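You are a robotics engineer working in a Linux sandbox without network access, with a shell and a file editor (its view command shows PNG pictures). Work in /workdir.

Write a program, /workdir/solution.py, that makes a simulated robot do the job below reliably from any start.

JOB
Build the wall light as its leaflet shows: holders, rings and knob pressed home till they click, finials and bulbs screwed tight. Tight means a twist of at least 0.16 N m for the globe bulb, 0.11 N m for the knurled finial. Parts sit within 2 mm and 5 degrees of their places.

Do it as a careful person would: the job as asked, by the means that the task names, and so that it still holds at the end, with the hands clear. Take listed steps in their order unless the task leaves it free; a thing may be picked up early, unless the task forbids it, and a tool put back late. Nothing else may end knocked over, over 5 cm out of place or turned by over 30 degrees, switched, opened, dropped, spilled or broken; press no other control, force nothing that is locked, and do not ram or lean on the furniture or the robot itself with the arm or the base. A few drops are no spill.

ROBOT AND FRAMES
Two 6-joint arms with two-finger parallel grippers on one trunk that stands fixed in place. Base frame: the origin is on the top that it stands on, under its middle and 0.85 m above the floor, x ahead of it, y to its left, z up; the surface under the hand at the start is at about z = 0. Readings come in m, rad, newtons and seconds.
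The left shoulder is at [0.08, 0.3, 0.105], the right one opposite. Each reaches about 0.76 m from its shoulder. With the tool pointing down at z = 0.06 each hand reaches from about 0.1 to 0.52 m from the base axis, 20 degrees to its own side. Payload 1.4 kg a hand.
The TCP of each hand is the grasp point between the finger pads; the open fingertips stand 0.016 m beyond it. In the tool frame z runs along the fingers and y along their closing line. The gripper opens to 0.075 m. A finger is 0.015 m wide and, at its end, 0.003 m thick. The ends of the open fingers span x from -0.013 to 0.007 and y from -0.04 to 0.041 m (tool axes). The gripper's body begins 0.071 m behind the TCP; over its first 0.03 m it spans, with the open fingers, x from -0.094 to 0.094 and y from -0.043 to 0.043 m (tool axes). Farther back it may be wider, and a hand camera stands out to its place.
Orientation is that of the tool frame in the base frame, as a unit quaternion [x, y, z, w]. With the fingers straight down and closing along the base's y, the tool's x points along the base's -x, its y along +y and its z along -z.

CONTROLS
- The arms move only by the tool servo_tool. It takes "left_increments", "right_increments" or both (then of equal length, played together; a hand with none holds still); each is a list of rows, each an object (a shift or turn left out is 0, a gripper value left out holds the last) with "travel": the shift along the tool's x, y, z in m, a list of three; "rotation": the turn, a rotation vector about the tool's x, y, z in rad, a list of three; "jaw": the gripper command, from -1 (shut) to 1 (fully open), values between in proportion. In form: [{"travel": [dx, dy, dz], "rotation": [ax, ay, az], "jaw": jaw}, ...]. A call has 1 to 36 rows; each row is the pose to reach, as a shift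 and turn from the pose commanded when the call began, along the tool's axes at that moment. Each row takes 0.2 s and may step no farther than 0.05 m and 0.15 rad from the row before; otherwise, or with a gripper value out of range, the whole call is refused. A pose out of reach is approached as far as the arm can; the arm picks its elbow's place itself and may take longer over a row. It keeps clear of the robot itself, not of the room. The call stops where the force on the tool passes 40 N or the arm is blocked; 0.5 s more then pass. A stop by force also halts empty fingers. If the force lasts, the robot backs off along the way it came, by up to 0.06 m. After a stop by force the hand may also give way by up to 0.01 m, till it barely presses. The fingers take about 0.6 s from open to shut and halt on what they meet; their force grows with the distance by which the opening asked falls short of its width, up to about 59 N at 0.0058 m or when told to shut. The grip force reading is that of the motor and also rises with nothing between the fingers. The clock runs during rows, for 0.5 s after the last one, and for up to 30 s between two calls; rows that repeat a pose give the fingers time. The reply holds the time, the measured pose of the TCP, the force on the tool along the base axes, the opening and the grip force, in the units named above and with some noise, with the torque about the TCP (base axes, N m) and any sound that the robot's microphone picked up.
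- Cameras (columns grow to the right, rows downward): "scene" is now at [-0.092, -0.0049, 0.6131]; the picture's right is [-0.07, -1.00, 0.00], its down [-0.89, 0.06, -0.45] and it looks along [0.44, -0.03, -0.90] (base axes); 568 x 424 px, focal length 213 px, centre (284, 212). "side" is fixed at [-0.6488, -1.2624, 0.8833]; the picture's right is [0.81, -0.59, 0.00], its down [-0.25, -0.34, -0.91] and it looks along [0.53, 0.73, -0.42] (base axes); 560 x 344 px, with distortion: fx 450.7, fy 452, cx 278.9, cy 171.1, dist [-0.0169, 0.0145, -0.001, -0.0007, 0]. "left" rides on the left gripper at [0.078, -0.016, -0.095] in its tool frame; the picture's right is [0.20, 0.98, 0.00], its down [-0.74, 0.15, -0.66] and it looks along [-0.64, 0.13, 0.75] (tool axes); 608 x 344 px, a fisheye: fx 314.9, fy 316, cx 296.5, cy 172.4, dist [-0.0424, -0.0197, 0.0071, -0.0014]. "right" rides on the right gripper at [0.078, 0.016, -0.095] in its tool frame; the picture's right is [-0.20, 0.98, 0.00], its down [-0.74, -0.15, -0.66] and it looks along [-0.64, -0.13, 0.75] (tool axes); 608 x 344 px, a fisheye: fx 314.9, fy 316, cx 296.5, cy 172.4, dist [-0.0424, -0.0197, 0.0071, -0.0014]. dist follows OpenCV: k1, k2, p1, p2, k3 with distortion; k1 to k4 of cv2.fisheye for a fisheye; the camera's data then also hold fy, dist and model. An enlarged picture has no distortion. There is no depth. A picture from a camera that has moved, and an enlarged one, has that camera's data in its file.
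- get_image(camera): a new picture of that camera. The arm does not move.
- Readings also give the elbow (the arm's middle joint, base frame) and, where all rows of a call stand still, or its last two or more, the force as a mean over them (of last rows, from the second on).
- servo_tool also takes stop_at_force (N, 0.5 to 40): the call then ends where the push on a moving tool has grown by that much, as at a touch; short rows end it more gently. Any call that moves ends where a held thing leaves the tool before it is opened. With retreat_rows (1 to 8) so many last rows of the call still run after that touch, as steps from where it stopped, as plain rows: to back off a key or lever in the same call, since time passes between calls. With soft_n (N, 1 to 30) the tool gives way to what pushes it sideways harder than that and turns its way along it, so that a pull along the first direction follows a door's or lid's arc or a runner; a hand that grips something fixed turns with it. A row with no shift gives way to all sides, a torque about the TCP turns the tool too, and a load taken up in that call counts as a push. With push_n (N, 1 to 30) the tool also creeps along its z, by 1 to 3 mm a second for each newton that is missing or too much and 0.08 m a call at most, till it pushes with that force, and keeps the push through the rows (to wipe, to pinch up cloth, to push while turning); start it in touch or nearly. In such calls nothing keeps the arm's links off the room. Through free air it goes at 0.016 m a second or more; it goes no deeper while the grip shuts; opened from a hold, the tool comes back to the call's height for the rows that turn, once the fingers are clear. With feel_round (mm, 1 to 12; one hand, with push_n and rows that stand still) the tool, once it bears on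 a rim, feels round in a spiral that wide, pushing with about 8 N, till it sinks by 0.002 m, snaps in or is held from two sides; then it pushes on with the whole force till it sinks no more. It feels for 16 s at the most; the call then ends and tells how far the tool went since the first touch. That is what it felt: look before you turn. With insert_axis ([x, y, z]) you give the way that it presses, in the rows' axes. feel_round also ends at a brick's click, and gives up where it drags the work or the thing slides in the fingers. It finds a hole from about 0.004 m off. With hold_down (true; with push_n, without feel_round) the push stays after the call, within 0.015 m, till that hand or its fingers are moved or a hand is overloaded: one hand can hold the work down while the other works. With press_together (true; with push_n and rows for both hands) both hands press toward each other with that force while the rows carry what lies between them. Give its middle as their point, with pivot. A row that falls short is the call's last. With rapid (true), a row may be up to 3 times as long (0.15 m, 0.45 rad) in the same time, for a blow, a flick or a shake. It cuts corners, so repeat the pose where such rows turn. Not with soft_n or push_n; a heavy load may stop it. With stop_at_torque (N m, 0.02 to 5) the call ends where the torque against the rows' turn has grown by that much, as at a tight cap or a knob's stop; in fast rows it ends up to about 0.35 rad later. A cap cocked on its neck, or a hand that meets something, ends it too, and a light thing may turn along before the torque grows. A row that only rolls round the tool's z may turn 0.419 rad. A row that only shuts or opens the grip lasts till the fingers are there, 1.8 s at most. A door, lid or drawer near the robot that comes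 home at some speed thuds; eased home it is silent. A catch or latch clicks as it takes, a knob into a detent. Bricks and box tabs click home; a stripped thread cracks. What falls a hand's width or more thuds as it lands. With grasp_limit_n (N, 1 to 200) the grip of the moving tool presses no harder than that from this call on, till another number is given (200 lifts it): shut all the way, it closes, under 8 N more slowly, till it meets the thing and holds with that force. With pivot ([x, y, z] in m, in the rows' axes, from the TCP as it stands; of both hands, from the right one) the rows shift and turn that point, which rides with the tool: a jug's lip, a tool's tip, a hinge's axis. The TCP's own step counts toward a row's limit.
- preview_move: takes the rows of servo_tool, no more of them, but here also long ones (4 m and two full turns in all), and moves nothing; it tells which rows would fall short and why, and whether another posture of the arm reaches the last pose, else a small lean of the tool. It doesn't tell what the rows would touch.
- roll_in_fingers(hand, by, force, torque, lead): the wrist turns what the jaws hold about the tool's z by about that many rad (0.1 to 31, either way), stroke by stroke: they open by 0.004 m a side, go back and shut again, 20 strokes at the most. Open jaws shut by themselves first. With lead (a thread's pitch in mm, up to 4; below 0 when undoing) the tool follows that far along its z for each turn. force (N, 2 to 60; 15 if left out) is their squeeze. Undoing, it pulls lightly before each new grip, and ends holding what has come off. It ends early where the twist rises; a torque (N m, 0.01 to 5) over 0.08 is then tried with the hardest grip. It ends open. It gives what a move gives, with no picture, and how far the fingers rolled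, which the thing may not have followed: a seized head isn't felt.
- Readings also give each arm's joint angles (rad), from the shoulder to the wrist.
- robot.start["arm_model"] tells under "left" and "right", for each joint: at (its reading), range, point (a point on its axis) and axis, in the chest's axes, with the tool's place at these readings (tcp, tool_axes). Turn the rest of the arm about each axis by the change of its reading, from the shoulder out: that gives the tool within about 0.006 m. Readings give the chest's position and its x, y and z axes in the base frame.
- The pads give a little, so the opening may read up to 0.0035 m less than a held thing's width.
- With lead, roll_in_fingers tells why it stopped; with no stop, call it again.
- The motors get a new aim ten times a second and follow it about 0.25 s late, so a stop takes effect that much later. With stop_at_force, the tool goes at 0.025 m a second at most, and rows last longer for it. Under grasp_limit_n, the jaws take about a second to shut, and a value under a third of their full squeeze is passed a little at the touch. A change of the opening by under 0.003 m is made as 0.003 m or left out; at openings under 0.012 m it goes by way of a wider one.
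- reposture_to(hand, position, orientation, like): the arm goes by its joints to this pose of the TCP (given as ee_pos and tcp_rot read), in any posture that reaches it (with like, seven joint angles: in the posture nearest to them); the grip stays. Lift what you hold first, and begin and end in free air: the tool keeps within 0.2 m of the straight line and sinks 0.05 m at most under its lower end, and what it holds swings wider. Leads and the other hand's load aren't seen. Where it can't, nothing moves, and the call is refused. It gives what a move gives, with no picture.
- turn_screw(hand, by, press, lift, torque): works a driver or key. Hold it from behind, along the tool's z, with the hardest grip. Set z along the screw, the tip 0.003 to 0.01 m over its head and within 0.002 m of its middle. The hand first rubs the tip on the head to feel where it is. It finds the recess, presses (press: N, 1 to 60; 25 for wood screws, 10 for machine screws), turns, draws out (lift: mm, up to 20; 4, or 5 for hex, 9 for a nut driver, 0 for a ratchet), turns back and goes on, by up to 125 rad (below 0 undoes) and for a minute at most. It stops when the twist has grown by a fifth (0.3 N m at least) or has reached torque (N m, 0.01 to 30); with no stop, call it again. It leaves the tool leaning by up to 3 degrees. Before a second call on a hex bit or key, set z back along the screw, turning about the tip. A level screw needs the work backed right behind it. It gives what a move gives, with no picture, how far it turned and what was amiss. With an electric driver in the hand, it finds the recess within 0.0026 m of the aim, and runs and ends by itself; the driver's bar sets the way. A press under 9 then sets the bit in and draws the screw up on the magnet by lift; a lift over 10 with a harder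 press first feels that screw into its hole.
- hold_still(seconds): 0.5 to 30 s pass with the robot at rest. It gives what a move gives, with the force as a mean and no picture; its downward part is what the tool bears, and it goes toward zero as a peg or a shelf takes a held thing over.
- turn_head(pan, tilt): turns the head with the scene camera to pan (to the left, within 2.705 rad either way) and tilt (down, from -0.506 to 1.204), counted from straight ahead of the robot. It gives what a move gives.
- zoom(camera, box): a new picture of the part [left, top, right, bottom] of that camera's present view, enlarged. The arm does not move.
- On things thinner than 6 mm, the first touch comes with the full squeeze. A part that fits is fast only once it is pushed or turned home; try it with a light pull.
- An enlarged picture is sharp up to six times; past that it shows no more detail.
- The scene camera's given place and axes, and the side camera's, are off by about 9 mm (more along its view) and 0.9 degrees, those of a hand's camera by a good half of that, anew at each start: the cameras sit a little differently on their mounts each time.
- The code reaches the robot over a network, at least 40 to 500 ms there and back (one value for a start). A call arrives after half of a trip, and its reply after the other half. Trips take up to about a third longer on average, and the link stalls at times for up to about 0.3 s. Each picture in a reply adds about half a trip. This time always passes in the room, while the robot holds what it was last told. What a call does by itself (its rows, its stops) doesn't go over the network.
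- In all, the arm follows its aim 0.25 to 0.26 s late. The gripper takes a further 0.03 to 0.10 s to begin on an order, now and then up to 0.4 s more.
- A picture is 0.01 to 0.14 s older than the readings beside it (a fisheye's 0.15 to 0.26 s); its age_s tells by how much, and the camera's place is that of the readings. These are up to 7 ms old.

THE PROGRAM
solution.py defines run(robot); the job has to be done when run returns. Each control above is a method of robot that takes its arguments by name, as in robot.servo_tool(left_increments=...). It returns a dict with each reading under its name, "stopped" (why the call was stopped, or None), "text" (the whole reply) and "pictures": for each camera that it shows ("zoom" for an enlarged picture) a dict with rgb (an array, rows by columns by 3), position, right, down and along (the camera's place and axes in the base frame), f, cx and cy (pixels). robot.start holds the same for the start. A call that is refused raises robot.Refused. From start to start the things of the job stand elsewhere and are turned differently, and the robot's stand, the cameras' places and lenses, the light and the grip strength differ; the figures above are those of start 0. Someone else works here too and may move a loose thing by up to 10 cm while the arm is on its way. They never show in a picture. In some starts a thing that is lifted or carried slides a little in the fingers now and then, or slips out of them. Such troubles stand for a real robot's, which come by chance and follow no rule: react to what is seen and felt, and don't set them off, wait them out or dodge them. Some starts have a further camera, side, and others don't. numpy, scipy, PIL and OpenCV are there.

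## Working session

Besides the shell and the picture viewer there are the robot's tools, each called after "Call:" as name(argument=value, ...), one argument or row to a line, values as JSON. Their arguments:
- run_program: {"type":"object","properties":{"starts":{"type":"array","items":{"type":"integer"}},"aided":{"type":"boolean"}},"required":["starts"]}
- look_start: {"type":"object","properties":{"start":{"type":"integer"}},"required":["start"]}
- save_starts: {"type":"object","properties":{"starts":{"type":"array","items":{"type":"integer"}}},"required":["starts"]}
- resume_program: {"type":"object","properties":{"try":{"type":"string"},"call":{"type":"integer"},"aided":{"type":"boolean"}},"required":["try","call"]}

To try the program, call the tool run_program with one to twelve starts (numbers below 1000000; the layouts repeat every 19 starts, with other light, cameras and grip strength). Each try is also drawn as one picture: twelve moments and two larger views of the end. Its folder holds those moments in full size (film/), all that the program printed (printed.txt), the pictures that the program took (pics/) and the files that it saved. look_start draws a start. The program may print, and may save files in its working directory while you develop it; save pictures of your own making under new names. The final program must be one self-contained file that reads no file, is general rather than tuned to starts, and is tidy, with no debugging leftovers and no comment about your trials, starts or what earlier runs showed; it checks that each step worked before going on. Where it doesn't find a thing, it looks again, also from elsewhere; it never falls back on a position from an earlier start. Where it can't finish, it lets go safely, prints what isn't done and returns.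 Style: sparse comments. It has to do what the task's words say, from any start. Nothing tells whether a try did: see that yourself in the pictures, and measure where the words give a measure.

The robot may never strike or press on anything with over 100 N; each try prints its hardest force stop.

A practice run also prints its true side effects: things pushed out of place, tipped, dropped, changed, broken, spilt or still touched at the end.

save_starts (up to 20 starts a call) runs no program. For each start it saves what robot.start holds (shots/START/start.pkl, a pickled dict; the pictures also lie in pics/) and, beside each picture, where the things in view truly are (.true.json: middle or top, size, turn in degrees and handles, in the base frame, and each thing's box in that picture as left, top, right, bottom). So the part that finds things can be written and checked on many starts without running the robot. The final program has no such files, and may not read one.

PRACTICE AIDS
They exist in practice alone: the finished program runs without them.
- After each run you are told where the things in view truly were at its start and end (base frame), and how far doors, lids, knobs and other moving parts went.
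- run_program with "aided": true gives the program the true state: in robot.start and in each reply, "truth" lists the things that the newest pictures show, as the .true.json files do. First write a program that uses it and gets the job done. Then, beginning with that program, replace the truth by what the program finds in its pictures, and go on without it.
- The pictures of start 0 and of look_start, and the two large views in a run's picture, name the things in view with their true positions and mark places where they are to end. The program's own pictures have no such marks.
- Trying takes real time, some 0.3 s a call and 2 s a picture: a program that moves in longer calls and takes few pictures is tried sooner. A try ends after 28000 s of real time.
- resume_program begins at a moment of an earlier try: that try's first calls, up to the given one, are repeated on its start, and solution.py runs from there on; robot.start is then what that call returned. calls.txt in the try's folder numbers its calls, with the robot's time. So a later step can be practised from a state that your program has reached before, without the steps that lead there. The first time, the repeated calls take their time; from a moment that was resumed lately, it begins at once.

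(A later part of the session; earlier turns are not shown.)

```bash
cd /workdir && cat src/i_job.py
```

```text
# ---------------------------------------------------------------- assembly

# a part's places on the board, the heights of its foot there and as it enters, and the lean in degrees to spare
Step = collections.namedtuple('Step', 'kind places height entry fixing lean')
Step.rise = property(lambda step: step.entry - step.height + 0.014)
STEPS = [Step(HOLDER, SEATS, 0.0222, SEAT_TOP, 'press', 18), Step(PLATE, SEATS[1:2], 0.028, 0.0598, None, 24),
         Step(FINIAL, STUDS, PLATE_TOP, STUD_TOP, 'screw', 12), Step(ROSETTE, SEATS, PLATE_TOP, HOLDER_TOP, None, 24),
         Step(SHADE, SEATS, 0.056, HOLDER_TOP, None, 24), Step(RING, SEATS, 0.059, HOLDER_TOP, 'press', 24),
         Step(BULB, SEATS, 0.055, HOLDER_TOP, 'screw', 42), Step(KNOB, [SHAFT], 0.0225, SHAFT_TOP, 'press', 18)]
Thread = collections.namedtuple('Thread', 'pitch turns torque squeeze')
THREADS = {FINIAL: Thread(0.001, 6, 0.11, 60), BULB: Thread(0.003, 3, 0.16, 30)}
PROBES = [(0, 0)] + [(r * math.cos(a), r * math.sin(a)) for r, n in ((0.001, 5), (0.002, 9)) for a in np.arange(n) * 2 * math.pi / n]
TURN = 2 * math.pi
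# how far a part has sunk once it is surely over its rim
CHAMFER, SINKS = 0.0017, {RING: 0.006, BULB: 0.0045, KNOB: 0.0075}


def swung(T, about, angle):
    return pose(p=about[:3, 3]) @ spin(angle) @ pose(p=-about[:3, 3]) @ T


class Job(Handler):
    """Fits the parts to the board."""

    def sight_board(self, arm, at, least=0.36, cover=None):
        """The fit of the board round one of its points, or of the holders through the held plate's holes.
        Its level is where that point lies for this arm."""
        bench, plate = self.bench, arm.held and arm.held.kind is PLATE
        middle = apply(arm.tool, 0.02 * EX) if plate else apply(bench.board, (*at, 0.04))
        view = self.view_from_hand(arm, middle, 0.1 if plate else 0.085)
        if arm.held:
            cover = [(SHEET if plate else arm.held.kind.outside, inv(arm.eye) @ arm.hold)]
        elif cover:
            cover = [(cover.kind.outside, inv(view.T) @ cover.T)]
        for doubt in (1, 8) if least > 0.3 else (1,):
            spread = np.diag(vec(0.001 * doubt, 0.001 * doubt, 0.0005, 0.002, 0.002, 0.008 * doubt))
            fit = find(view, MOUTHS if plate else bench.assembly(), bench.board, spread, cover, 1000 * doubt)
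            log('board', fit and round(fit.quality, 2), fit and fit.count, fit and untwist(inv(bench.board) @ fit.T) * 1e3)
            if fit and fit.quality > least:
                board = levelled(fit.T)
                fit.level = pose(p=apply(fit.T, (*at, 0.05)) - apply(board, (*at, 0.05))) @ board
                bench.move_board(levelled(fit.level))
                return fit
        return None

    def aim(self, arm, at):
        """Sights the board; where the held part hides it, first from one side."""
        fit, home, tool = self.sight_board(arm, at), arm.q, arm.tool
        for side in (0.07, -0.07) * (fit is None):
            q = arm.solve(shift(z=0.015) @ tool @ shift(y=side))
            fit = q is not None and self.travel(arm, q, rest=2) and self.sight_board(arm, at)
            if fit and self.travel(arm, home, rest=2):
                return (self.sight_board(arm, at, 0.1) or fit).level
        return fit.level if fit else None

    def foot(self, arm, target):
        """Where the held part's foot is, from target."""
        return apply(arm.tool, arm.hold[:3, 3]) - target[:3, 3]

    def hover(self, arm, T):
        """Brings the held part to T; False where it is lost or the arm can't get there."""
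        if arm.glide(self.tool_for(arm, T), pace=0.006) and not arm.empty:
            arm.refused.append(arm.q)
            return False
        arm.settle(self.tool_for(arm, T), 0.0005, arm.hold[:3, 3], tries=3)
        return self.holding(arm)

    def line_up(self, arm, step, at, board):
        """Measures the plate and the holders once more, from just over them."""
        near = self.hover(arm, board @ shift(*at, step.entry + 0.004))
        fit = near and self.sight_held(arm) and self.sight_board(arm, at)
        return fit.level if fit else board

    def enter(self, arm, step, target, size):
        """Feels the held part in over its rim, at places up to size aside; gives the place where it went in, or None."""
        entry, push = step.entry - step.height, 4 if step.fixing == 'press' else 0
        inside = entry - SINKS.get(step.kind, CHAMFER)
        for x, y in (p for p in PROBES if norm(p) < size):
            at = lambda z: shift(x, y, entry + z) @ target
            if not self.hover(arm, at(0.003)):
                break
            before = self.foot(arm, target)
            arm.glide(self.tool_for(arm, at(-0.007)), pace=0.004, free=False, rest=2, forces=[-push * EZ])
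            off = self.foot(arm, target)
            log('probe', before * 1e3, off * 1e3, round(entry * 1e3, 1), arm.force)
            found, height = shift(*off[:2] / 2 * (step.kind is not HOLDER)) @ target, off[2]
            if inside < height < entry - CHAMFER and not arm.empty:
                height = self.wiggle(arm, found, (entry - 0.007, inside - 0.006), 0.0015, 2)
            if not self.holding(arm):
                break
            if height < inside or (push and arm.clicked):
                return found
        if arm.held:
            arm.glide(self.tool_for(arm, at(0.014)))
        return None

    def press(self, arm, step, target):
        """Presses the held part home, harder and harder till it clicks."""
        arm.grip(60)
        for force in (6, 12, 18, 24, 29, 33, 37, 41, 45):
            if arm.clicked or arm.empty or (force > 33 and arm.force[2] > 29):
                break
            if arm.glide(self.tool_for(arm, target), forces=[-force * EZ], free=False, rest=2) == 'out of reach':
                arm.refused.append(arm.q)
                break
            log('press', force, self.foot(arm, target) * 1e3, arm.force, arm.opening)
        arm.glide(arm.tool, free=False)
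        return arm.clicked

    def wiggle(self, arm, target, heights, size, turns):
        """Moves the held part between two heights in small circles; the plate swivels as well."""
        poses, first = [], self.rng.uniform(0, 5 * TURN)
        for share in np.linspace(0, 1, 8 * turns + 1)[1:]:
            radius, angle = size * math.sin(math.pi * share) ** 0.5, first + share * turns * TURN
            aside = shift(*radius * heading(angle)[:2], np.interp(share, (0, 1), heights))
            poses.append(self.tool_for(arm, aside @ target @ spin(12 * radius * math.sin(1.6 * angle))))
        arm.glide(*poses, pace=0.002, turn=0.012, free=False)
        log('wiggle', np.array(heights) * 1e3, self.foot(arm, target) * 1e3, arm.force)
        return self.foot(arm, target)[2]

    def rattle(self, arm, target, heights, force):
        """Moves the plate down the holders, pushing it to all sides in turn, so that its skirt finds the box."""
        poses, first = [self.tool_for(arm, shift(z=z) @ target) for z in np.linspace(*heights, 19)], self.rng.uniform(0, TURN)
        arm.glide(*poses, forces=[force * heading(first + 2.4 * k) for k in range(18)], pace=0.005, free=False)
        log('wiggle', np.array(heights) * 1e3, self.foot(arm, target) * 1e3, arm.force)
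        return self.foot(arm, target)[2]

    def draw_off(self, arm, step, target):
        self.wiggle(arm, target, (self.foot(arm, target)[2], step.entry - step.height + 0.002), 0.001, 2)
        arm.glide(self.tool_for(arm, shift(z=step.rise) @ target))

    def lower(self, arm, step, target, size):
        """Wiggles the held part down till it rests; where it sticks, it is drawn off again. Gives its place, or None."""
        entry, plate = step.entry - step.height, step.kind is PLATE
        if not self.hover(arm, shift(z=entry + 0.003) @ target):
            return None
        log('hover', untwist(inv(nearest_like(step.kind, arm.tool @ arm.hold, target)) @ arm.tool @ arm.hold) * 1e3)
        steps = [BOX_TOP - step.height + 0.003] if plate else np.linspace(entry - 0.005, -0.003, round(entry / 0.009) + 1)[1:-1]
        levels = [entry + 0.001, entry - 0.005, *steps, -0.003]
        for k, (high, low) in enumerate(zip(levels, levels[1:])):
            for factor in (1, 1.5, 0.7, 1.2):
                if plate and low < 0:
                    height = self.rattle(arm, target, (high, low), 3.8 * max(1, factor))
                else:
                    height = self.wiggle(arm, target, (high, low), (0.001 if k else size) * factor, 2 if k else 4)
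                if not self.holding(arm):
                    return None
                if height < low + (0.0065 if k else 0.003):
                    break
                high = height + 0.0015
            else:
                self.draw_off(arm, step, target)
                return None
        arm.glide(arm.tool, free=False)
        return target

    def sweep(self, arm, tool, target, gap):
        """How far the hand can turn from tool round the upright through target: forward (clockwise) and back."""
        space, ends = self.bench.space(arm, [arm.held]), []
        for step in (-0.1, 0.1):
            angle, last = 0.0, arm.solve(tool, 0.0)
            while last is not None:
                q, top = (arm.solve(shift(z=z) @ swung(tool, target, angle + step), 0.05) for z in (-0.003, 0.009))
                if q is None or top is None or abs(q - last).max() > 0.35 or space.hand_gap(arm, q, gap) < self.least:
                    break
                angle, last = angle + step, q
            ends.append(angle)
        return ends

    def swing(self, arm, tool, target, angles, heights, **options):
        """Turns the hand between two angles, the part between two heights; gives the stop and the angle reached."""
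        shares = np.linspace(0, 1, 2 + int(abs(angles[1] - angles[0]) / 0.2))[1:]
        stopped = arm.glide(*(swung(shift(z=np.interp(s, (0, 1), heights)) @ tool, target, np.interp(s, (0, 1), angles))
                              for s in shares), free=arm.gap > 0, **options)
        middle = sum(angles) / 2
        return stopped, middle + wrap(rotvec(arm.tool[:3, :3] @ tool[:3, :3].T)[2] - middle)

    def screw(self, arm, step, target):
        """Turns the held part in, stroke by stroke; True where it came tight after its thread's turns."""
        thing, thread, tool = arm.held, THREADS[step.kind], self.tool_for(arm, target)
        height = lambda more=0.0: thread.pitch * max(0, thread.turns - (thing.turned + more) / TURN)
        gap, angle, snug, fresh, done = step.kind.width + 0.01, 0.0, False, thing.turned == 0, False
        low, high = self.sweep(arm, tool, target, gap)
        log('sweep', low, high)
        arm.glide(shift(z=height() - 0.003) @ tool, free=False, pace=0.004)
        while thing.turned < (thread.turns + 2) * TURN and high - low > 0.25:
            if angle - low < min(0.4, (high - low) / 2):
                arm.open(gap)
                stopped, angle = self.swing(arm, tool, target, (angle, high), [height()] * 2, turn=0.28, rapid=True)
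                high = angle - 0.1 if stopped else high
                if abs(self.foot(arm, target)[2] - height()) > 0.003:
                    arm.settle(swung(shift(z=height()) @ tool, target, angle), 0.002, tries=2)
            arm.grip(thread.squeeze if snug or thing.turned > 1.5 * TURN else step.kind.squeeze)
            if arm.empty:
                return False
            end = max(low, angle - 0.35) if snug else low
            stopped, reached = self.swing(arm, tool, target, (angle, end), (height() - 0.002, height(angle - end) - 0.002),
                                          turn=0.02 if snug else 0.14, stop_at_torque=thread.torque * (1.7 if snug else 1.4))
            thing.turned, angle = thing.turned + max(angle - reached, 0.05), reached
            log('stroke', round(thing.turned / RAD), snug, (stopped or '')[:50], (self.foot(arm, target) - height() * EZ) * 1e3, arm.torque, arm.opening)
            tight = 'torque' in (stopped or '') or arm.torque[2] > thread.torque + 0.09
            done, snug, low = tight and snug, tight, angle + 0.1 if stopped and not tight else low
            if done or (fresh and high - low < 0.7 and thing.turned > 1):
                break
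        arm.open(gap)
        self.swing(arm, tool, target, (angle, 0.0), [height()] * 2)
        return done and thing.turned > 0.8 * thread.turns * TURN

    def insert(self, arm, step, at):
        """Sets the held part into its place; gives that place as the arm sees it, or None."""
        place, arm.held.turned = shift(*at, step.height), 0.0
        for size in (0.0012, 0.0021, 0.0015):
            if not self.carry(arm, self.bench.board @ place, step.rise):
                break
            board = self.aim(arm, at)
            if step.kind is PLATE and board is not None:
                board, size = self.line_up(arm, step, at, board), size - 0.0005
            if not self.holding(arm):
                break
            if board is None:
                self.park(arm)
                self.bench.track_board()
                continue
            arm.clicked = False
            target = (self.enter if step.fixing else self.lower)(arm, step, board @ place, size)
            if target is not None or not arm.held:
                return target
        if arm.held:
            self.set_down(arm, self.resorts(arm))
        return None

    def sight_place(self, step, at, arm, thing):
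        """A part's pose in the frame of its place; None where it is not seen there."""
        board = self.sight_board(arm, at, cover=thing)
        if board is None:
            return None
        place, reach = shift(*at, step.height), step.entry - step.height
        board.view.cov, (side, tilt) = np.zeros((6, 6)), (3e-4, 0.03) if step.kind is HOLDER else (5e-4, 0.01)
        fit = find(board.view, step.kind.outside, board.T @ shift(z=min(reach, 0.01) / 2) @ place,
                   np.diag((side, side, 0.004, tilt, tilt, 1e-4)), [(self.bench.assembly(), board.C)], 1000)
        off = inv(board.T @ place) @ fit.T if fit and fit.quality > 0.35 else None
        log('place', fit and round(fit.quality, 2), fit and fit.count, off is not None and (untwist(off) * 1e3, apply(off, step.kind.height * EZ)[:2] * 1e3))
        if off is None or not -0.005 < off[2, 3] < reach:
            return None
        thing.T, thing.askew = self.bench.board @ shift(z=off[2, 3]) @ place, False
        return off

    def straighten(self, arm, step, at):
        """Sets the held holder upright in its seat, where it stays as it is left."""
        for _ in range(4):
            off, place = self.sight_place(step, at, arm, arm.held), self.bench.board @ shift(*at, step.height)
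            top = EZ if off is None else apply(off, HOLDER.height * EZ)
            if not 0.0006 < norm(top[:2]) < 0.005:
                break
            arm.glide(place @ pose(between(unit(top), EZ)) @ inv(place) @ arm.tool, free=False, rest=2)
            log('straighten', arm.force, arm.torque)

    def seen_seated(self, step, at, arm, thing):
        """Looks for a part in its place, if need be from a second viewpoint; one that is not there counts as fallen."""
        sight = lambda: self.sight_place(step, at, arm, thing) is not None
        home = arm.q
        if sight() or (self.stand_over(arm, thing.centre, 0.2) and sight() and self.travel(arm, home)):
            return True
        self.lose(thing, fell=True)
        return False

    def seated(self, step, at):
        """A loose part that has got into its place, if there is one."""
        p = apply(self.bench.board, (*at, 0))
        return next((t for t in self.bench.loose(step.kind) if t.upright and norm((t.T[:3, 3] - p)[:2]) < 0.005
                     and step.height - 0.005 < t.T[2, 3] < step.entry), None)

    def retake(self, thing, step, at):
        """Takes a seated part where it sits; one that is not to be fixed is drawn off and set in anew."""
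        plan = self.handiest(thing, thing.T, 0.01 if step.fixing else step.rise)
        log('retake', plan.arm.name, thing.centre * 1e3)
        arm, plan.arm.clicked = plan.arm, False
        if not self.take(plan, functools.partial(self.seen_seated, step, at)):
            return arm, None
        target = pose(self.bench.board[:3, :3], (*thing.T[:2, 3], step.height))
        if step.fixing:
            return arm, target
        self.draw_off(arm, step, target)
        return arm, self.insert(arm, step, at) if self.holding(arm) else None

    def fit(self, step, at):
        """Fits one part; after a mishap it takes the part anew, where it sits or wherever it has got to."""
        bench, place, tries, felt = self.bench, shift(*at, step.height), 0, False
        self.start_afresh()
        refusals = lambda: sum(len(arm.refused) for arm in self.arms)
        while tries < 20:
            things, before = self.locate(step.kind, apply(bench.board, (*at, 0))), refusals()
            seated = self.seated(step, at)
            if seated:
                arm, target = self.retake(seated, step, at)
            else:
                arm, felt = self.advance(things, bench.board @ place, step.rise, step.lean), False
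                target = arm and self.insert(arm, step, at)
            if target is not None:
                thing = arm.held
                felt = not step.fixing or getattr(self, step.fixing)(arm, step, target) or felt
                if felt and step.kind is HOLDER:
                    self.straighten(arm, step, at)
                self.release(arm, step.rise)
                play = 0.0035 if felt else 0.0016 if seated and step.fixing == 'press' else 0
                if self.seen_seated(step, at, arm, thing) and abs(thing.T[2, 3] - step.height) < play:
                    thing.place, thing.T = place, bench.board @ place
                    log('DONE', step.kind.name, at, felt)
                    return
                log('FAILED', step.kind.name, at, felt)
            tries += 3 if target is not None else 0.3 if refusals() > before else 1
        raise Trouble(f'the {step.kind.name} will not go home')

    def build(self):
        self.survey()
        for step in STEPS:
            for at in step.places:
                self.fit(step, at)

    def finish(self):
        """Sets down what is held, clears the hands and names what is not fitted."""
        for arm in self.arms:
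            with contextlib.suppress(Trouble, self.robot.Refused):
                if self.holding(arm):
                    self.set_down(arm, self.resorts(arm))
                self.park(arm)
        fitted = [t.kind for t in self.bench.things if t.fitted]
        return [f'{s.kind.count - fitted.count(s.kind)} x {s.kind.name}' for s in STEPS if fitted.count(s.kind) < s.kind.count]
```

```bash
cd /workdir && cat src/f_bench.py src/g_survey.py
```

```text
# ------------------------------------------------------------------- bench

def levelled(T, z=0.0):
    return shift(T[0, 3], T[1, 3], z) @ spin(math.atan2(T[1, 0], T[0, 0]))


def within(T, half, xy):
    return (abs((np.asarray(xy) - T[:2, 3]) @ T[:2, :2]) < half).all(-1)


class Thing:
    """A part; place is its pose on the board once it is fitted."""

    def __init__(self, fit):
        self.kind, self.place, self.sure, self.strikes, self.turned = fit.kind, None, False, 0, 0.0
        self.seen(fit)

    def seen(self, fit):
        self.T, self.score, self.askew, self.sharpness = fit.T, fit.score, fit.askew, fit.view.f / norm(fit.C[:3, 3])
        self.sure = self.sure or fit.sure

    @property
    def fitted(self):
        return self.place is not None

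    @property
    def likely(self):
        return self.score > 0.5 and self.strikes < 4

    @property
    def centre(self):
        return self.kind.centre(self.T)

    @property
    def upright(self):
        return self.T[2, 2] > 0.9

    def solids(self):
        if self.kind is PLATE:
            return [slab(self.T, mm(-120, -28, 0), mm(120, 28, 16), 2)]
        if self.kind is BULB:
            return [drum(self.T, 0.01, 0, 0.03), solid(self.T @ shift(z=0.05), (0, 0, 0), 0, 0.024)]
        return [drum(self.T, *d, wall=0.003 if self.kind is SHADE else 2.0) for d in self.kind.drums]


class Bench:
    """What is known of the bench: the board, the trays and the parts, in the frame that the board anchors."""

    def __init__(self, robot, arms):
        self.robot, self.arms = robot, arms
        self.lens = robot.start['pictures']['scene']
        self.fix, self.wood, self.cov = np.eye(4), WOOD, np.zeros((6, 6))
        self.board, self.trays, self.things, self.surveyed = None, [], [], False

    def look(self, point=None, radius=0.0):
        """A picture from the head, enlarged round point."""
        if point is None:
            view = View(self.robot.get_image(camera='scene')['pictures']['scene'])
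        else:
            d = apply(inv(self.fix @ camera_pose(self.lens)), point)
            centre = np.clip(self.lens['f'] * d[:2] / d[2] + (self.lens['cx'], self.lens['cy']), 30, (538, 394))
            size = np.minimum(self.lens['f'] * radius / d[2] * vec(1.34, 1), np.minimum(centre, vec(568, 424) - centre))
            box = [int(round(v)) for v in np.r_[centre - size, centre + size]]
            view = View(self.robot.zoom(camera='scene', box=box)['pictures']['zoom'])
        view.T, view.cov, view.wood = self.fix @ view.told, self.cov, self.wood
        self.mask(view)
        return view

    def mask(self, view, own=None):
        """Blocks out the robot."""
        view.block([0 * EZ], 0.066)
        for arm in self.arms:
            shoulder, elbow, wrist, centre, T = arm.chain.frames(arm.q + arm.x[:6])
            links, T = apply(arm.mount, [arm.chain.base - 0.08 * EZ, shoulder, elbow, wrist, centre]), arm.mount @ T
            view.block(apply(arm.foot, mm(*[(x, s * y, z) for x in (-38, 38) for s in (-1, 1) for y, z in ((116, 0), (45, 80))])))
            for k, radius in enumerate((0.045, 0.038, 0.05, 0.045)[:2 if arm is own else 4]):
                view.block(links[k:k + 2], radius + 0.004)
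            if arm is not own:
                view.block(apply(T, np.r_[HAND[:, :3], mm((0, 45, 10), (0, -45, 10))]), 0.028)

    def find_board(self):
        """Finds the board from the head, and corrects that camera's pose by it."""
        wide = self.look()
        colour = wide.wood_colour()
        self.wood = wide.wood = self.wood if colour is None else colour
        seen, fits = [], []
        for T in board_guesses(wide):
            if all(norm(T[:3, 3] - p) > 0.06 for p in seen):
                seen.append(T[:3, 3])
                view = self.look(T[:3, 3], 0.17)
                spread = np.diag((0.012, 0.012, 0.008, 0.02, 0.02, 0.06))
                fits += filter(None, [find(view, BOARD, G, spread, tries=8000) for G in (T, T @ shift(y=0.026) @ spin(math.pi))])
                if any(f.quality > 0.6 for f in fits):
                    break
        fit = max(fits, key=lambda f: f.quality, default=None)
        if not fit or fit.quality < 0.45:
            return False
        doubt = adjoint(fit.view.T) * vec(0.005, 0.005, 0.008, 0.008, 0.008, 0.008)
        prior, A = doubt @ doubt.T, adjoint(inv(fit.T))[2:5]
        noise = 4 * np.linalg.inv(fit.info + np.eye(6))[2:5, 2:5] + np.diag(vec(1, 4, 2) ** 2) * 1e-6
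        gain = prior @ A.T @ np.linalg.inv(A @ prior @ A.T + noise)
        step = twist(-gain @ untwist(inv(levelled(fit.T)) @ fit.T)[2:5])
        self.fix, self.board = step @ self.fix, levelled(step @ fit.T)
        doubt = adjoint(self.board) * vec(0.001, 0.001, 0.0015, 0.004, 0.004, 0.002)
        self.cov = doubt @ doubt.T
        wide.T = self.fix @ wide.told
        self.find_trays(wide)
        return True

    def find_trays(self, wide):
        self.trays = []
        for side, (half, posts) in zip((1, -1), TRAYS):
            T = tray_guess(wide, half, lambda xy: side * (xy[..., 1] - self.board[1, 3]) > 0.1)
            fit = find(self.look(T[:3, 3], 0.16), tray_shape(half), T, np.diag((0.008, 0.008, 1e-4, 1e-4, 1e-4, 0.04)))
            self.trays.append((levelled(fit.T) if fit and fit.quality > 0.25 else T, half, posts))
        self.back = max(T[0, 3] + half[0] for T, half, _ in self.trays)
        self.ends = self.trays[1][0][1, 3] - self.trays[1][1][1], self.trays[0][0][1, 3] + self.trays[0][1][1]

    def track_board(self):
        """Finds the board anew from the head; gives how far it has been moved, or None."""
        view, shape, steps = self.look(self.board[:3, 3], 0.24), self.assembly(), np.arange(-2, 3) * 0.045
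        fit = find(view, shape, self.board, np.diag(vec(1, 1, 1, 2, 2, 4) * 1e-3))
        if not fit or fit.quality < 0.55:
            fits = [find(view, shape, shift(x, y) @ self.board, np.diag(vec(18, 18, 1, 2, 2, 150) * 1e-3), tries=8000)
                    for x in steps for y in steps]
            fit = max(filter(None, [fit, *fits]), key=lambda f: f.quality, default=None)
        log('track', fit and round(fit.quality, 2), fit and untwist(inv(self.board) @ fit.T) * 1e3)
        if not fit or fit.quality < 0.3:
            return None
        moved = norm(untwist(inv(self.board) @ levelled(fit.T)) * (1, 1, 0, 0, 0, 0.1))
        if moved > 0.004:
            self.move_board(levelled(fit.T))
        return moved

    @property
    def covered(self):
        return any(t.fitted and t.kind is PLATE for t in self.things)

    def floor(self, xy):
        if within(self.board @ shift(*SEATS[1]), (0.116, 0.024), xy):
            return PLATE_TOP if self.covered else SEAT_TOP
        if self.on_board(xy):
            return SLAB_TOP
        return TRAY_FLOOR if any(within(T, half, xy) for T, half, _ in self.trays) else 0.0

    def on_board(self, xy):
        return within(self.board, (0.135, 0.05), xy)

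    def open_ground(self, xy, more=0.0):
        """Where loose parts are likely to lie; more widens that toward the things beside the trays."""
        x, y, (low, high) = xy[..., 0], xy[..., 1], self.ends
        return ((x > -0.01 - more / 2) & (x < self.back + np.where(abs(y - self.board[1, 3]) < 0.17, 0.025, 0.005))
                & (y > low - more - np.where(x < 0.18, 0.06, 0.005)) & (y < high + more + np.where(x < 0.25, 0.06, 0.02))
                & ~self.on_board(xy) & ~sum(within(arm.foot, (0.045, 0.105), xy) for arm in self.arms).astype(bool))

    def outskirts(self, xy):
        return self.open_ground(xy, 0.1) & ~self.open_ground(xy)

    def move_board(self, T):
        self.board = T
        for thing in self.things:
            if thing.fitted:
                thing.T = T @ thing.place

    def assembly(self):
        """The board's shape with what is fitted to it."""
        fitted = [t for t in self.things if t.fitted]
        shape = board_shape(self.covered)
        for thing in fitted:
            shaded = thing.kind is ROSETTE and any(t.kind is SHADE and t.place[0, 3] == thing.place[0, 3] for t in fitted)
            shape.add(thing.kind.outside, *thing.place[:3, 3], edges=not shaded)
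        return shape

    def loose(self, kind=None):
        return [t for t in self.things if not t.fitted and kind in (None, t.kind)]

    def missing(self, least=0.5):
        known = [t.kind for t in self.things if t.fitted or (t.likely and t.score > least)]
        return [k for k in (PLATE, *ROUND_KINDS) if known.count(k) < k.count]

    def take_in(self, view, kinds, widely=False):
        """Adds the parts that a view shows on open ground; widely, also the plain ones among the other things."""
        found = []
        if PLATE in kinds:
            fits = [rest_fit(view, PLATE, shift(z=self.floor(T[:2, 3])) @ T, 0.008, 2000)
                    for T in plate_guesses(view, self.open_ground)]
            fits = [f for f in fits if f and f.score > 0.45 and not within(self.board, (0.13, 0.045), apply(f.T, PLATE.rim)[:, :2]).any()]
            found += sorted(fits, key=lambda f: -f.score)[:1]
        for kind in (k for k in ROUND_KINDS if k in kinds):
            taken = [(t.kind, t.T) for t in self.things if t.fitted or (t.kind not in kinds and t.score > 0.55)]
            taken += [(f.kind, f.T) for f in found if f.score > 0.65 or f.kind is PLATE]
            found += spot(view, kind, self.floor, self.open_ground, taken)
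            if widely:
                found += [f for f in spot(view, kind, self.floor, self.outskirts, taken, 5) if f.score > 0.63]
        self.enlist(found)

    def take_in_fallen(self, view, lost):
        """Adds what looks like a part that has fallen: it may lie askew, and on the board."""
        kind, among = lost.kind, [(self.assembly(), self.board)]
        view = view.without(*among[0])
        if kind is PLATE:
            found = [rest_fit(view, kind, levelled(lost.T, z), 0.02, 20000, among) for z in (0.01, 0.03, 0.05, 0.07)]
        else:
            taken = [(t.kind, t.T) for t in self.things if (t.kind.tint == kind.tint if t.fitted else t.likely)]
            allowed = lambda xy: self.open_ground(xy) | self.on_board(xy)
            found = spot(view, kind, self.floor, allowed, taken, 10, among)
        log('fallen', *('%.2f %s %s;' % (f.score, (kind.centre(f.T) * 1e3).round(), f.T[:3, 2]) for f in found if f))
        self.enlist(f for f in found if f and f.score > 0.55)

    def enlist(self, fits):
        """Of two parts that claim one place, the better or closer seen stays."""
        news = sorted(map(Thing, fits), key=lambda t: t.score)
        holes = [apply(T, (x, y, 0)) for T, _, posts in self.trays for x, y, r, _ in posts if r > 0.01]
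        holes += [apply(t.T, (x, 0, 0)) for t in self.loose() + news if t.kind is PLATE for x, _ in SEATS]
        false = lambda t: t.kind.tint == 'black' and any(norm((t.centre - p)[:2]) < 0.015 for p in holes)
        self.things = [t for t in self.things if t.fitted or not false(t)]
        for new in itertools.filterfalse(false, news):
            rivals = [t for t in self.loose() if self.clash(t, new)]
            if (all(new.score + 0.15 * math.log(new.sharpness / t.sharpness) > t.score for t in rivals)
                    and all(norm(t.centre - new.centre) > 0.012 for t in self.things if t.fitted and t.kind is new.kind)):
                self.things = [t for t in self.things if t not in rivals] + [new]
        self.keep_best(spare=1)

    def keep_best(self, spare):
        for kind in (PLATE, *ROUND_KINDS):
            ranked = sorted((t for t in self.things if t.kind is kind), key=lambda t: -t.score * t.likely - t.fitted)
            self.things = [t for t in self.things if t not in ranked[kind.count + spare:]]

    @staticmethod
    def clash(a, b):
        if PLATE in (a.kind, b.kind):
            plate, other = (a, b) if a.kind is PLATE else (b, a)
            return bool(within(plate.T, (0.12, 0.028), other.centre[:2]))
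        return norm((a.centre - b.centre)[:2]) < (1.3 if a.kind is b.kind is BULB else 0.8) * (
            a.kind.radius + b.kind.radius) / (1 + (a.kind is b.kind is BULB) / 2)

    def cluttered(self, x0, y0, x1, y1, height):
        """Solids for a zone where other things stand; a part that lies in it has some room round it."""
        boxes = [(x0, y0, x1, y1)]
        for x, y, _ in (t.centre for t in self.loose() if t.likely):
            if x0 - 0.01 < x < x1 + 0.01 and y0 - 0.01 < y < y1 + 0.01:
                left, right = max(x0, x - 0.04), min(x1, x + 0.04)
                boxes = [(x0, y0, left, y1), (right, y0, x1, y1), (left, y0, right, y - 0.04), (left, y + 0.04, right, y1)]
        return [slab(np.eye(4), (a, b, 0), (c, d, height)) for a, b, c, d in boxes if a < c and b < d]

    def furniture(self):
        """What stands on the bench besides the parts. Appliances stand behind the trays, and other things beside them."""
        world = np.eye(4)
        solids = [rod(0 * EZ, vec(*self.lens['position']), 0.04), drum(world, 0.06, 0, 0.04),
                  slab(world, (0.64, -1, 0), (1, 1, 0.8)), *(s for arm in self.arms for s in mount_solids(arm.foot, 0, 2))]
        if self.board is None:
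            return solids + [slab(world, (0.45, -1, 0), (1, 1, 0.2))]
        low, high = self.ends
        solids += [slab(world, (self.back + 0.025, -1, 0), (1, 1, 0.045)),
                   slab(world, (self.back + 0.025, -1, 0), (1, self.trays[0][0][1, 3] - 0.17, 0.1)),
                   slab(world, (self.back + 0.06, -1, 0), (1, 1, 0.1)),
                   slab(world, (self.back + 0.01, -1, 0), (1, low + 0.03, 0.25)),
                   slab(world, (self.back + 0.01, high + 0.03, 0), (1, 1, 0.25)),
                   *self.cluttered(0.2, -1, 1, low - 0.004, 0.025), *self.cluttered(0.2, high + 0.03, 1, 1, 0.03),
                   *self.cluttered(-1, high + 0.09, 1, 1, 0.04),
                   slab(self.board, mm(-135, -50, 0), mm(135, 50, 20), 2),
                   solid(self.board @ shift(*SEATS[1], BOX_TOP / 2), (0.116, 0.024, BOX_TOP / 2), weight=2, wall=0.003),
                   drum(self.board @ shift(*SHAFT), 0.003, 0, SHAFT_TOP)]
        solids += [drum(self.board @ shift(*at), 0.016, 0, SEAT_TOP, 2) for at in SEATS]
        solids += [drum(self.board @ shift(*at), 0.003, 0, STUD_TOP) for at in STUDS]
        return solids + [drum(T @ shift(x, y), r, 0, TRAY_FLOOR + h, 2) for T, _, posts in self.trays for x, y, r, h in posts]

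    def space(self, arm, without=(), others=True):
        """What this arm has to keep clear of; till the parts are known, that is all that is low."""
        solids = [slab(np.eye(4), (-1, -1, -0.1), (1, 1, 0.0 if self.surveyed else 0.085), 4 if self.surveyed else 1)]
        solids += [s for other in self.arms if others and other is not arm for s in arm_solids(other)]
        for T, (a, b), _ in self.trays:
            solids.append(slab(T, (-a, -b, 0), (a, b, TRAY_FLOOR), 4))
            solids += [slab(T @ spin(k * math.pi / 2), (w - 0.004, -d, 0), (w + 0.001, d, 0.012), 3)
                       for k, (w, d) in enumerate(((a, b), (b, a)) * 2)]
        return Space(solids + self.furniture() + [s for t in self.things if t not in without for s in t.solids()])


# ------------------------------------------------------------------ survey

class Surveyor:
    """Gets the arms about, learns their errors and finds the parts."""

    def __init__(self, robot):
        self.robot = robot
        self.arms = [Arm(robot, name) for name in ('left', 'right')]
        self.bench = Bench(robot, self.arms)
        self.rng, self.busy = np.random.default_rng(0), self.arms[0]

    def travel(self, arm, goal, margin=0.02, gap=None, rest=1, then=()):
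        """Takes the arm round what is in its way; False where there is no way, or none onward to the postures then."""
        space, opening = self.bench.space(arm, [arm.held]), max(arm.opening, gap or 0)
        for least in (margin, margin / 2, 0.003):
            path = route(arm, space, goal, opening, arm.load(), least)
            if path:
                close = any(guard_gap(arm, arm.chain.frames(q), opening) < Space.FAR for q in (goal, *then))
                return (not close or arm.allows([*path, *then])) and not arm.follow(path, rest=rest, gap=gap)
        return False

    def park(self, arm):
        goal = tucked(-1.6 if arm.name == 'left' else -1.3)
        if abs(arm.q - goal).max() > 0.1 and not self.travel(arm, goal, 0.03):
            raise Trouble(f'the {arm.name} arm finds no way to its rest')

    def make_room(self, arm):
        """Gives this arm its turn; the stops of the other one may have changed its commanded pose."""
        if arm is not self.busy:
            self.park(self.busy)
            self.busy = arm
            arm.relax()

    def stand_over(self, arm, point, distance, axis=None):
        """Goes where the hand's camera sees point over the fingers: steeply, or aslant along an axis."""
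        found = []
        for lean in np.arange(-20, 41, 10) * RAD:
            for yaw in np.arange(24) * math.pi / 12:
                for far in (distance, 1.3 * distance):
                    T = tool_pose(point, yaw, lean) @ pose(p=-arm.eye[:3, 3] - far * vec(-0.37, 0, 0.93))
                    q = arm.solve(T, 0.06)
                    if q is not None:
                        slant = 0 if axis is None else 3 * max(0, 0.5 - abs(T[:3, :3] @ vec(-0.37, 0, 0.93) @ axis))
                        found.append((abs(lean + 0.15) + 2 * far / distance + 0.25 * abs(q - arm.q).max() + slant, q))
        space = self.bench.space(arm)
        clear = (q for _, q in sorted(found, key=lambda f: f[0]) if space.hand_gap(arm, q, 0.075) > 0.02)
        return any(self.travel(arm, q, gap=0.075, rest=2) for q in itertools.islice(clear, 3))

    def view_from_hand(self, arm, point, radius):
        view = arm.look(point, radius)
        self.bench.mask(view, arm)
        return view

    def calibrate(self, arm, sights=11):
        """Looks at the board from the postures that tell most about the arm's errors; False where too few looks served."""
        bench, rng = self.bench, self.rng
        self.make_room(arm)
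        arm.forget()
        space, centre = bench.space(arm), apply(bench.board, mm(0, 5, 20))
        postures = []
        for _ in range(20000):
            steep, bearing = rng.uniform(0.1, 0.95), rng.uniform(0, 2 * math.pi)
            sight = heading(bearing) * math.sin(steep) - EZ * math.cos(steep)
            aim = unit((rng.uniform(-0.45, -0.25), rng.uniform(-0.3, 0.3), 1))
            R = rot(sight * rng.uniform(0, 2 * math.pi)) @ between(aim, sight)
            q = arm.solve(pose(R, centre - sight * rng.uniform(0.24, 0.4) - R @ arm.eye[:3, 3]), 0.08)
            if q is not None and space.hand_gap(arm, q, 0.075) > 0.035:
                postures.append((q, adjoint(inv(bench.board)) @ arm.sensitivity(q)[1] / vec(6, 6, 8, 40, 25, 20)[:, None] * 1e4))
                if len(postures) == 200:
                    break
        good, colours = 0, []
        for _ in range(2 * sights):
            if good == sights or not postures:
                break
            worth = [np.linalg.slogdet(np.eye(6) + A @ arm.cov @ A.T)[1] - 0.25 * abs(q - arm.q).max() for q, A in postures]
            if not self.travel(arm, postures.pop(int(np.argmax(worth)))[0], 0.03, gap=0.075, rest=2):
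                continue
            view = self.view_from_hand(arm, centre, 0.15)
            fit = find(view, BOARD, bench.board, 1e-4 * np.eye(6), tries=12000 if good < 3 else 2000)
            log('sight', arm.name, fit and round(fit.quality, 2), fit and untwist(inv(bench.board) @ fit.T) * 1e3)
            if fit and fit.quality > 0.45:
                arm.learn(fit, bench.board)
                colours.append(view.wood_colour())
                good += 1
                if good in (3, 6, 9):
                    self.view_fingers(arm, (0.075, 0.04, 0.015)[good // 3 - 1])
        colours = [c for c in colours if c is not None]
        arm.wood = np.median(colours, 0) if colours else bench.wood
        log('model', arm.name, arm.x * 1e3, arm.wood)
        self.park(arm)
        return good >= 5

    def view_fingers(self, arm, gap):
        if abs(gap - arm.opening) > 0.003:
            arm.play([arm.command] * 4, gap)
        view = arm.look(apply(arm.tool, mm(0, 0, -5)), 0.03 + gap / 2)
        view.blocked[:], view.cov = 0, np.zeros((6, 6))
        fit = find(view, finger_shape(arm.opening), view.T @ inv(arm.eye), np.linalg.cholesky(arm.cov[18:, 18:]) * 1.5)
        log('fingers', fit and round(fit.quality, 2), fit and untwist(arm.eye @ fit.C) * 1e3)
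        if fit and fit.quality > 0.5:
            arm.learn(fit)

    def survey(self):
        bench = self.bench
        for arm in self.arms:
            self.park(arm)
        for _ in range(3):
            if bench.find_board() and all(map(self.calibrate, self.arms[::-1])) and (bench.track_board() or 1) < 0.004:
                break
        else:
            raise Trouble('the backboard is not to be seen')
        log('board', bench.board[:3, 3], bench.fix, [T[:2] for T, _, _ in bench.trays])
        self.overlook((PLATE, *ROUND_KINDS))
        high = bench.ends[1]
        for x, y in ((0.12, high - 0.05), (0.14, high - 0.22), (0.33, high - 0.08), (0.33, high - 0.2)):
            self.scan(vec(x, y, 0.01), (PLATE, *ROUND_KINDS) if x > 0.2 else ROUND_KINDS, widely=False)
        for point in self.grid(vec(0.2, high - 0.13, 0)):
            if bench.missing(0.65):
                self.scan(point, bench.missing(0.65))
        bench.keep_best(spare=0)
        bench.surveyed = True

    def overlook(self, kinds):
        """Looks the bench over with the head."""
        self.park(self.busy)
        low, high = self.bench.ends
        for x, y in itertools.product((0.33, 0.11), np.linspace(high - 0.11, low + 0.11, 4)):
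            self.bench.take_in(self.bench.look(vec(x, y, 0), 0.125), [k for k in kinds if k is not PLATE or x > 0.2])

    def scan(self, point, kinds, fallen=None, widely=True):
        """Looks round a point with the nearer hand."""
        arm = min(self.arms, key=lambda arm: norm(arm.foot[:2, 3] - point[:2]))
        self.make_room(arm)
        if self.stand_over(arm, point, 0.26):
            view = self.view_from_hand(arm, point, 0.13)
            self.bench.take_in(view, kinds, widely)
            if fallen and fallen.kind in self.bench.missing(0.7):
                self.bench.take_in_fallen(view, fallen)

    def grid(self, near):
        low, high = self.bench.ends
        points = [vec(x, y, 0.01) for x in (0.07, 0.22, 0.37) for y in np.linspace(low + 0.03, high - 0.03, 7)]
        return sorted(points, key=lambda p: norm(p - near))

    def searches(self, kind, near, fallen):
        """Looks for a part ever farther from near; pauses before each look."""
        near, board = vec(*near[:2], 0.02), [apply(self.bench.board, (*at, 0.03)) for at in SEATS]
        yield
        self.scan(near, [kind], fallen)
        yield
        self.overlook([kind])
        for k, point in enumerate(sorted(board, key=lambda p: norm(p - near)) * bool(fallen) + self.grid(near)):
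            yield
            self.scan(point, [kind], fallen if k < 8 else None)
```

```bash
cd /workdir && cat dev_tail.py ex/full.py ex/p4.py; sed -n 92,110p runs/040_start56/calls.txt | cut -c1-400; ls runs/040_start56 | head -30
```

```text
# ---- development harness (not part of the final program)
import pickle, time, os, traceback, sys
np.set_printoptions(precision=2, suppress=True, linewidth=220)
_LOG = open('log.txt', 'w')
class _State: calls = 0; t = 0.0; views = 0; truth = None; cpu = time.process_time()
def log(*a): print('%4d %6.1f %5.1f' % (_State.calls, _State.t, time.process_time() - _State.cpu), *a, file=_LOG, flush=True)
_PLAIN = ('time_s', 'left_', 'right_', 'chest ', 'head pan', 'left joints allow', 'right joints allow')
class _Robot:
    def __init__(s, robot): s._r = robot; s.start = robot.start; s.Refused = robot.Refused
    def __getattr__(s, name):
        f = getattr(s._r, name)
        def call(**k):
            _State.calls += 1
            r = f(**k)
            _State.t = r.get('time_s', _State.t); _State.last = r
            if r.get('truth'): _State.truth = r['truth']
            extra = [l[:300] for l in r.get('text', '').splitlines() if 'stops so far' not in l and 'every row is in' not in l and name not in ('zoom', 'get_image') and not l.startswith(_PLAIN)]
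            if r.get('stopped') or extra: log('   *', name, r.get('stopped'), extra)
            return r
        return call
def _record(cls):
    plain = cls.look
    def look(self, *a, **k):
        v = plain(self, *a, **k); v.cam = getattr(self, 'name', 'scene'); v.n = _State.views; v.call = _State.calls
        v.truth = _State.last.get('truth'); v.opening = getattr(self, 'opening', None); v.eye = getattr(self, 'eye', None)
        _State.views += 1; _flush(); _PENDING.append(v)
        return v
    cls.look = look
_PENDING = []
def _flush():
    while _PENDING:
        v = _PENDING.pop(); d = {k: x for k, x in vars(v).items() if k != 'layers'}
        d['rgb'] = cv2.imencode('.png', v.rgb)[1]; d['blocked'] = cv2.imencode('.png', v.blocked)[1]
        pickle.dump(d, open('view%03d.pkl' % v.n, 'wb'))
_record(Arm); _record(Bench)
_KINDS = {k.name: k for k in (PLATE, *ROUND_KINDS)}
_CLASSES = {c.__name__: c for c in list(globals().values()) if isinstance(c, type) and c.__module__ == Arm.__module__}
def _pack(o, memo):
    if id(o) in memo: return memo[id(o)]
    if isinstance(o, Kind): return ('#kind', o.name)
    if isinstance(o, _Robot): return ('#robot',)
    if isinstance(o, (View, Fit)) or type(o).__name__ == 'generator': return None
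    if type(o).__name__ in _CLASSES:
        d = memo[id(o)] = {'#class': type(o).__name__}
        d.update({k: _pack(v, memo) for k, v in vars(o).items() if k != 'stances'}); return d
    if isinstance(o, (list, tuple)): return type(o)(_pack(v, memo) for v in o)
    if isinstance(o, dict): return {k: _pack(v, memo) for k, v in o.items() if k not in ('rgb', 'truth')}
    return o
def _unpack(o, robot, memo):
    if id(o) in memo: return memo[id(o)]
    if isinstance(o, tuple) and o and isinstance(o[0], str) and o[0][0] == '#': return robot if o[0] == '#robot' else _KINDS[o[1]]
    if isinstance(o, dict) and '#class' in o:
        name = o['#class']; cls = _CLASSES.get('Job', _CLASSES[name]) if name in ('Surveyor', 'Handler', 'Job') else _CLASSES[name]
        x = memo[id(o)] = object.__new__(cls)
        vars(x).update({k: _unpack(v, robot, memo) for k, v in o.items() if k != '#class'}); return x
    if isinstance(o, (list, tuple)): return type(o)(_unpack(v, robot, memo) for v in o)
    if isinstance(o, dict): return {k: _unpack(v, robot, memo) for k, v in o.items()}
    return o
def checkpoint(job, name):
    _flush(); pickle.dump((_State.calls, _pack(job, {})), open('ck_%s.pkl' % name, 'wb')); log('== checkpoint', name, 'call', _State.calls)
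def restore(robot, path):
    _State.calls, data = pickle.load(open(path, 'rb')); job = _unpack(data, robot, {}); _State.last = robot.start
    _State.views = 500; job.__class__ = Job
    for a in job.arms: a.refused = getattr(a, 'refused', []); a.clicked = False
    job.busy = getattr(job, 'busy', job.arms[0])
    for k, v in dict(least=0.001, lost=None, search=None, stances={}).items(): vars(job).setdefault(k, v)
    for t in job.bench.things:
        for k, v in dict(strikes=0, turned=0.0, askew=False).items(): vars(t).setdefault(k, v)
    return job
def show_things(bench):
    for t in sorted(bench.things, key=lambda t: t.kind.name):
        log('   ', t.kind.name, (t.centre * 1e3).round(1), 'axis', t.T[:3, 2].round(2), 'score %.2f sharp %.0f' % (t.score, t.sharpness), 'fitted' * t.fitted)
def run(robot):
    cv2.setNumThreads(1)
    robot = _Robot(robot)
    try:
        develop(robot)
    except Exception:
        log(traceback.format_exc()); print(traceback.format_exc()[-600:])
    finally:
        _flush(); log('end')
def go_on(job):
    try:
        if not job.bench.surveyed:
            job.survey(); show_things(job.bench); checkpoint(job, 'survey')
        for step in STEPS:
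            for k, at in enumerate(step.places):
                if not any(t.fitted and t.kind is step.kind and abs(t.place[0, 3] - at[0]) < 0.01 for t in job.bench.things):
                    job.fit(step, at); checkpoint(job, step.kind.name + str(k))
    except Trouble as e:
        log('TROUBLE', e); print(e); show_things(job.bench)
    left = job.finish(); print('left:', left); log('left:', left)
    job.bench.look(job.bench.board[:3, 3] + (0, 0, 0.05), 0.15)
def develop(robot):
    go_on(Job(robot))
def develop(robot):
    job = Job(robot); job.survey(); checkpoint(job, 'survey')
    for k, at in enumerate(SEATS):
        job.fit(STEPS[0], at); checkpoint(job, 'holder%d' % k)
    job.fit(STEPS[1], SEATS[1]); checkpoint(job, 'plate0')
92 228.9 s servo_tool
93 229.8 s servo_tool
94 230.7 s servo_tool
95 231.8 s servo_tool
96 232.7 s servo_tool
97 234.0 s servo_tool
98 235.0 s reposture_to
99 236.1 s servo_tool
100 241.7 s servo_tool
101 241.8 s zoom
102 253.8 s servo_tool
103 254.1 s zoom
104 254.9 s preview_move
105 258.0 s servo_tool
106 258.2 s zoom
107 259.8 s servo_tool
108 261.0 s servo_tool
109 261.9 s reposture_to
110 263.2 s servo_tool
calls.txt
ck_holder0.pkl
ck_holder1.pkl
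ck_holder2.pkl
ck_plate0.pkl
ck_survey.pkl
film
film.png
log.txt
pics
printed.txt
solution.py
view000.pkl
view001.pkl
view002.pkl
view003.pkl
view004.pkl
view005.pkl
view006.pkl
view007.pkl
view008.pkl
view009.pkl
view010.pkl
view011.pkl
view012.pkl
view013.pkl
view014.pkl
view015.pkl
view016.pkl
view017.pkl
```

```bash
cd /workdir && grep -n "robot's" runs/040_start56/log.txt | cut -c1-500; grep -l "hand on the robot" runs/*/log.txt; grep -c "hand on the robot" runs/*/log.txt | grep -v ":0"; cat t_ck.py; cat t_v2.py; sed -n 1,80p src/a_geom.py | head -5
```

```text
42:  97  234.0  69.1    * servo_tool stopped in row 4 (left hand): the force on the tool passed its limit at 47 N (the readings are from after the stop) (hand on the robot's body); the commanded pose is now the measured one ["stopped in row 4 (left hand): the force on the tool passed its limit at 47 N (the readings are from after the stop) (hand on the robot's body); the commanded pose is now the measured one"]
43:  98  235.0  69.1 at part stopped in row 4 (left hand): the force on the tool passed its limit at 47 N (the readings are from after the stop) (hand on the robot's body); the commanded pose is now the measured one [-3.62  0.57 33.53] [-3.8 -1.6 15.6]
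49: 108  261.0  82.6    * servo_tool None ["left hand out of reach, approached as far as the arm can: row 2 (row 2: the arm would meet the robot's body; short by 0.004 m and 0.0 rad)"]
81: 163  366.4 107.6    * servo_tool stopped in row 4 (left hand): the force on the tool passed its limit at 57 N (the readings are from after the stop) (hand on the robot's body); the commanded pose is now the measured one ["stopped in row 4 (left hand): the force on the tool passed its limit at 57 N (the readings are from after the stop) (hand on the robot's body); the commanded pose is now the measured one"]
82: 164  367.3 107.6 at part stopped in row 4 (left hand): the force on the tool passed its limit at 57 N (the readings are from after the stop) (hand on the robot's body); the commanded pose is now the measured one [-8.12  1.75 30.03] [ 1.5 -1.  16.7]
123: 254  519.8 135.9    * servo_tool stopped in row 5 (left hand): the force on the tool passed its limit at 48 N (the readings are from after the stop) (hand on the robot's body); the commanded pose is now the measured one ["stopped in row 5 (left hand): the force on the tool passed its limit at 48 N (the readings are from after the stop) (hand on the robot's body); the commanded pose is now the measured one"]
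124: 255  520.7 135.9 at part stopped in row 5 (left hand): the force on the tool passed its limit at 48 N (the readings are from after the stop) (hand on the robot's body); the commanded pose is now the measured one [-6.21 -4.45 25.08] [-0.8 -1.  14.1]
runs/040_start56/log.txt
runs/040_start56/log.txt:6
exec(open('/workdir/dv.py').read())
_src=open('/workdir/dev_tail.py').read()
import types
class _Robot: pass
_KINDS = {k.name: k for k in (PLATE, *ROUND_KINDS)}
_CLASSES = {c.__name__: c for c in list(globals().values()) if isinstance(c, type) and c.__module__ == Arm.__module__}
exec(_src[_src.index('def _unpack'):_src.index('def checkpoint')])
def ck(run,name):
    return _unpack(pickle.load(open(rundir(run)+f'/ck_{name}.pkl','rb'))[1],None,{})
exec(open('/workdir/dv.py').read())
d=rundir(sys.argv[1]); lo,hi=int(sys.argv[2]),int(sys.argv[3])
cols=int(sys.argv[4]) if len(sys.argv)>4 else 4; k=float(sys.argv[5]) if len(sys.argv)>5 else .5
ims=[]
for f in sorted(glob.glob(d+'/view*.pkl')):
    x=pickle.load(open(f,'rb'))
    if lo<=x['call']<=hi: ims.append(shown(vload(d,x['n']),k))
tile(ims,'/workdir/tmp/a.png',cols); print(len(ims))
"""Builds the three-lamp wall light of the leaflet with a two-armed robot."""
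import collections
import contextlib
import copy
import functools
```

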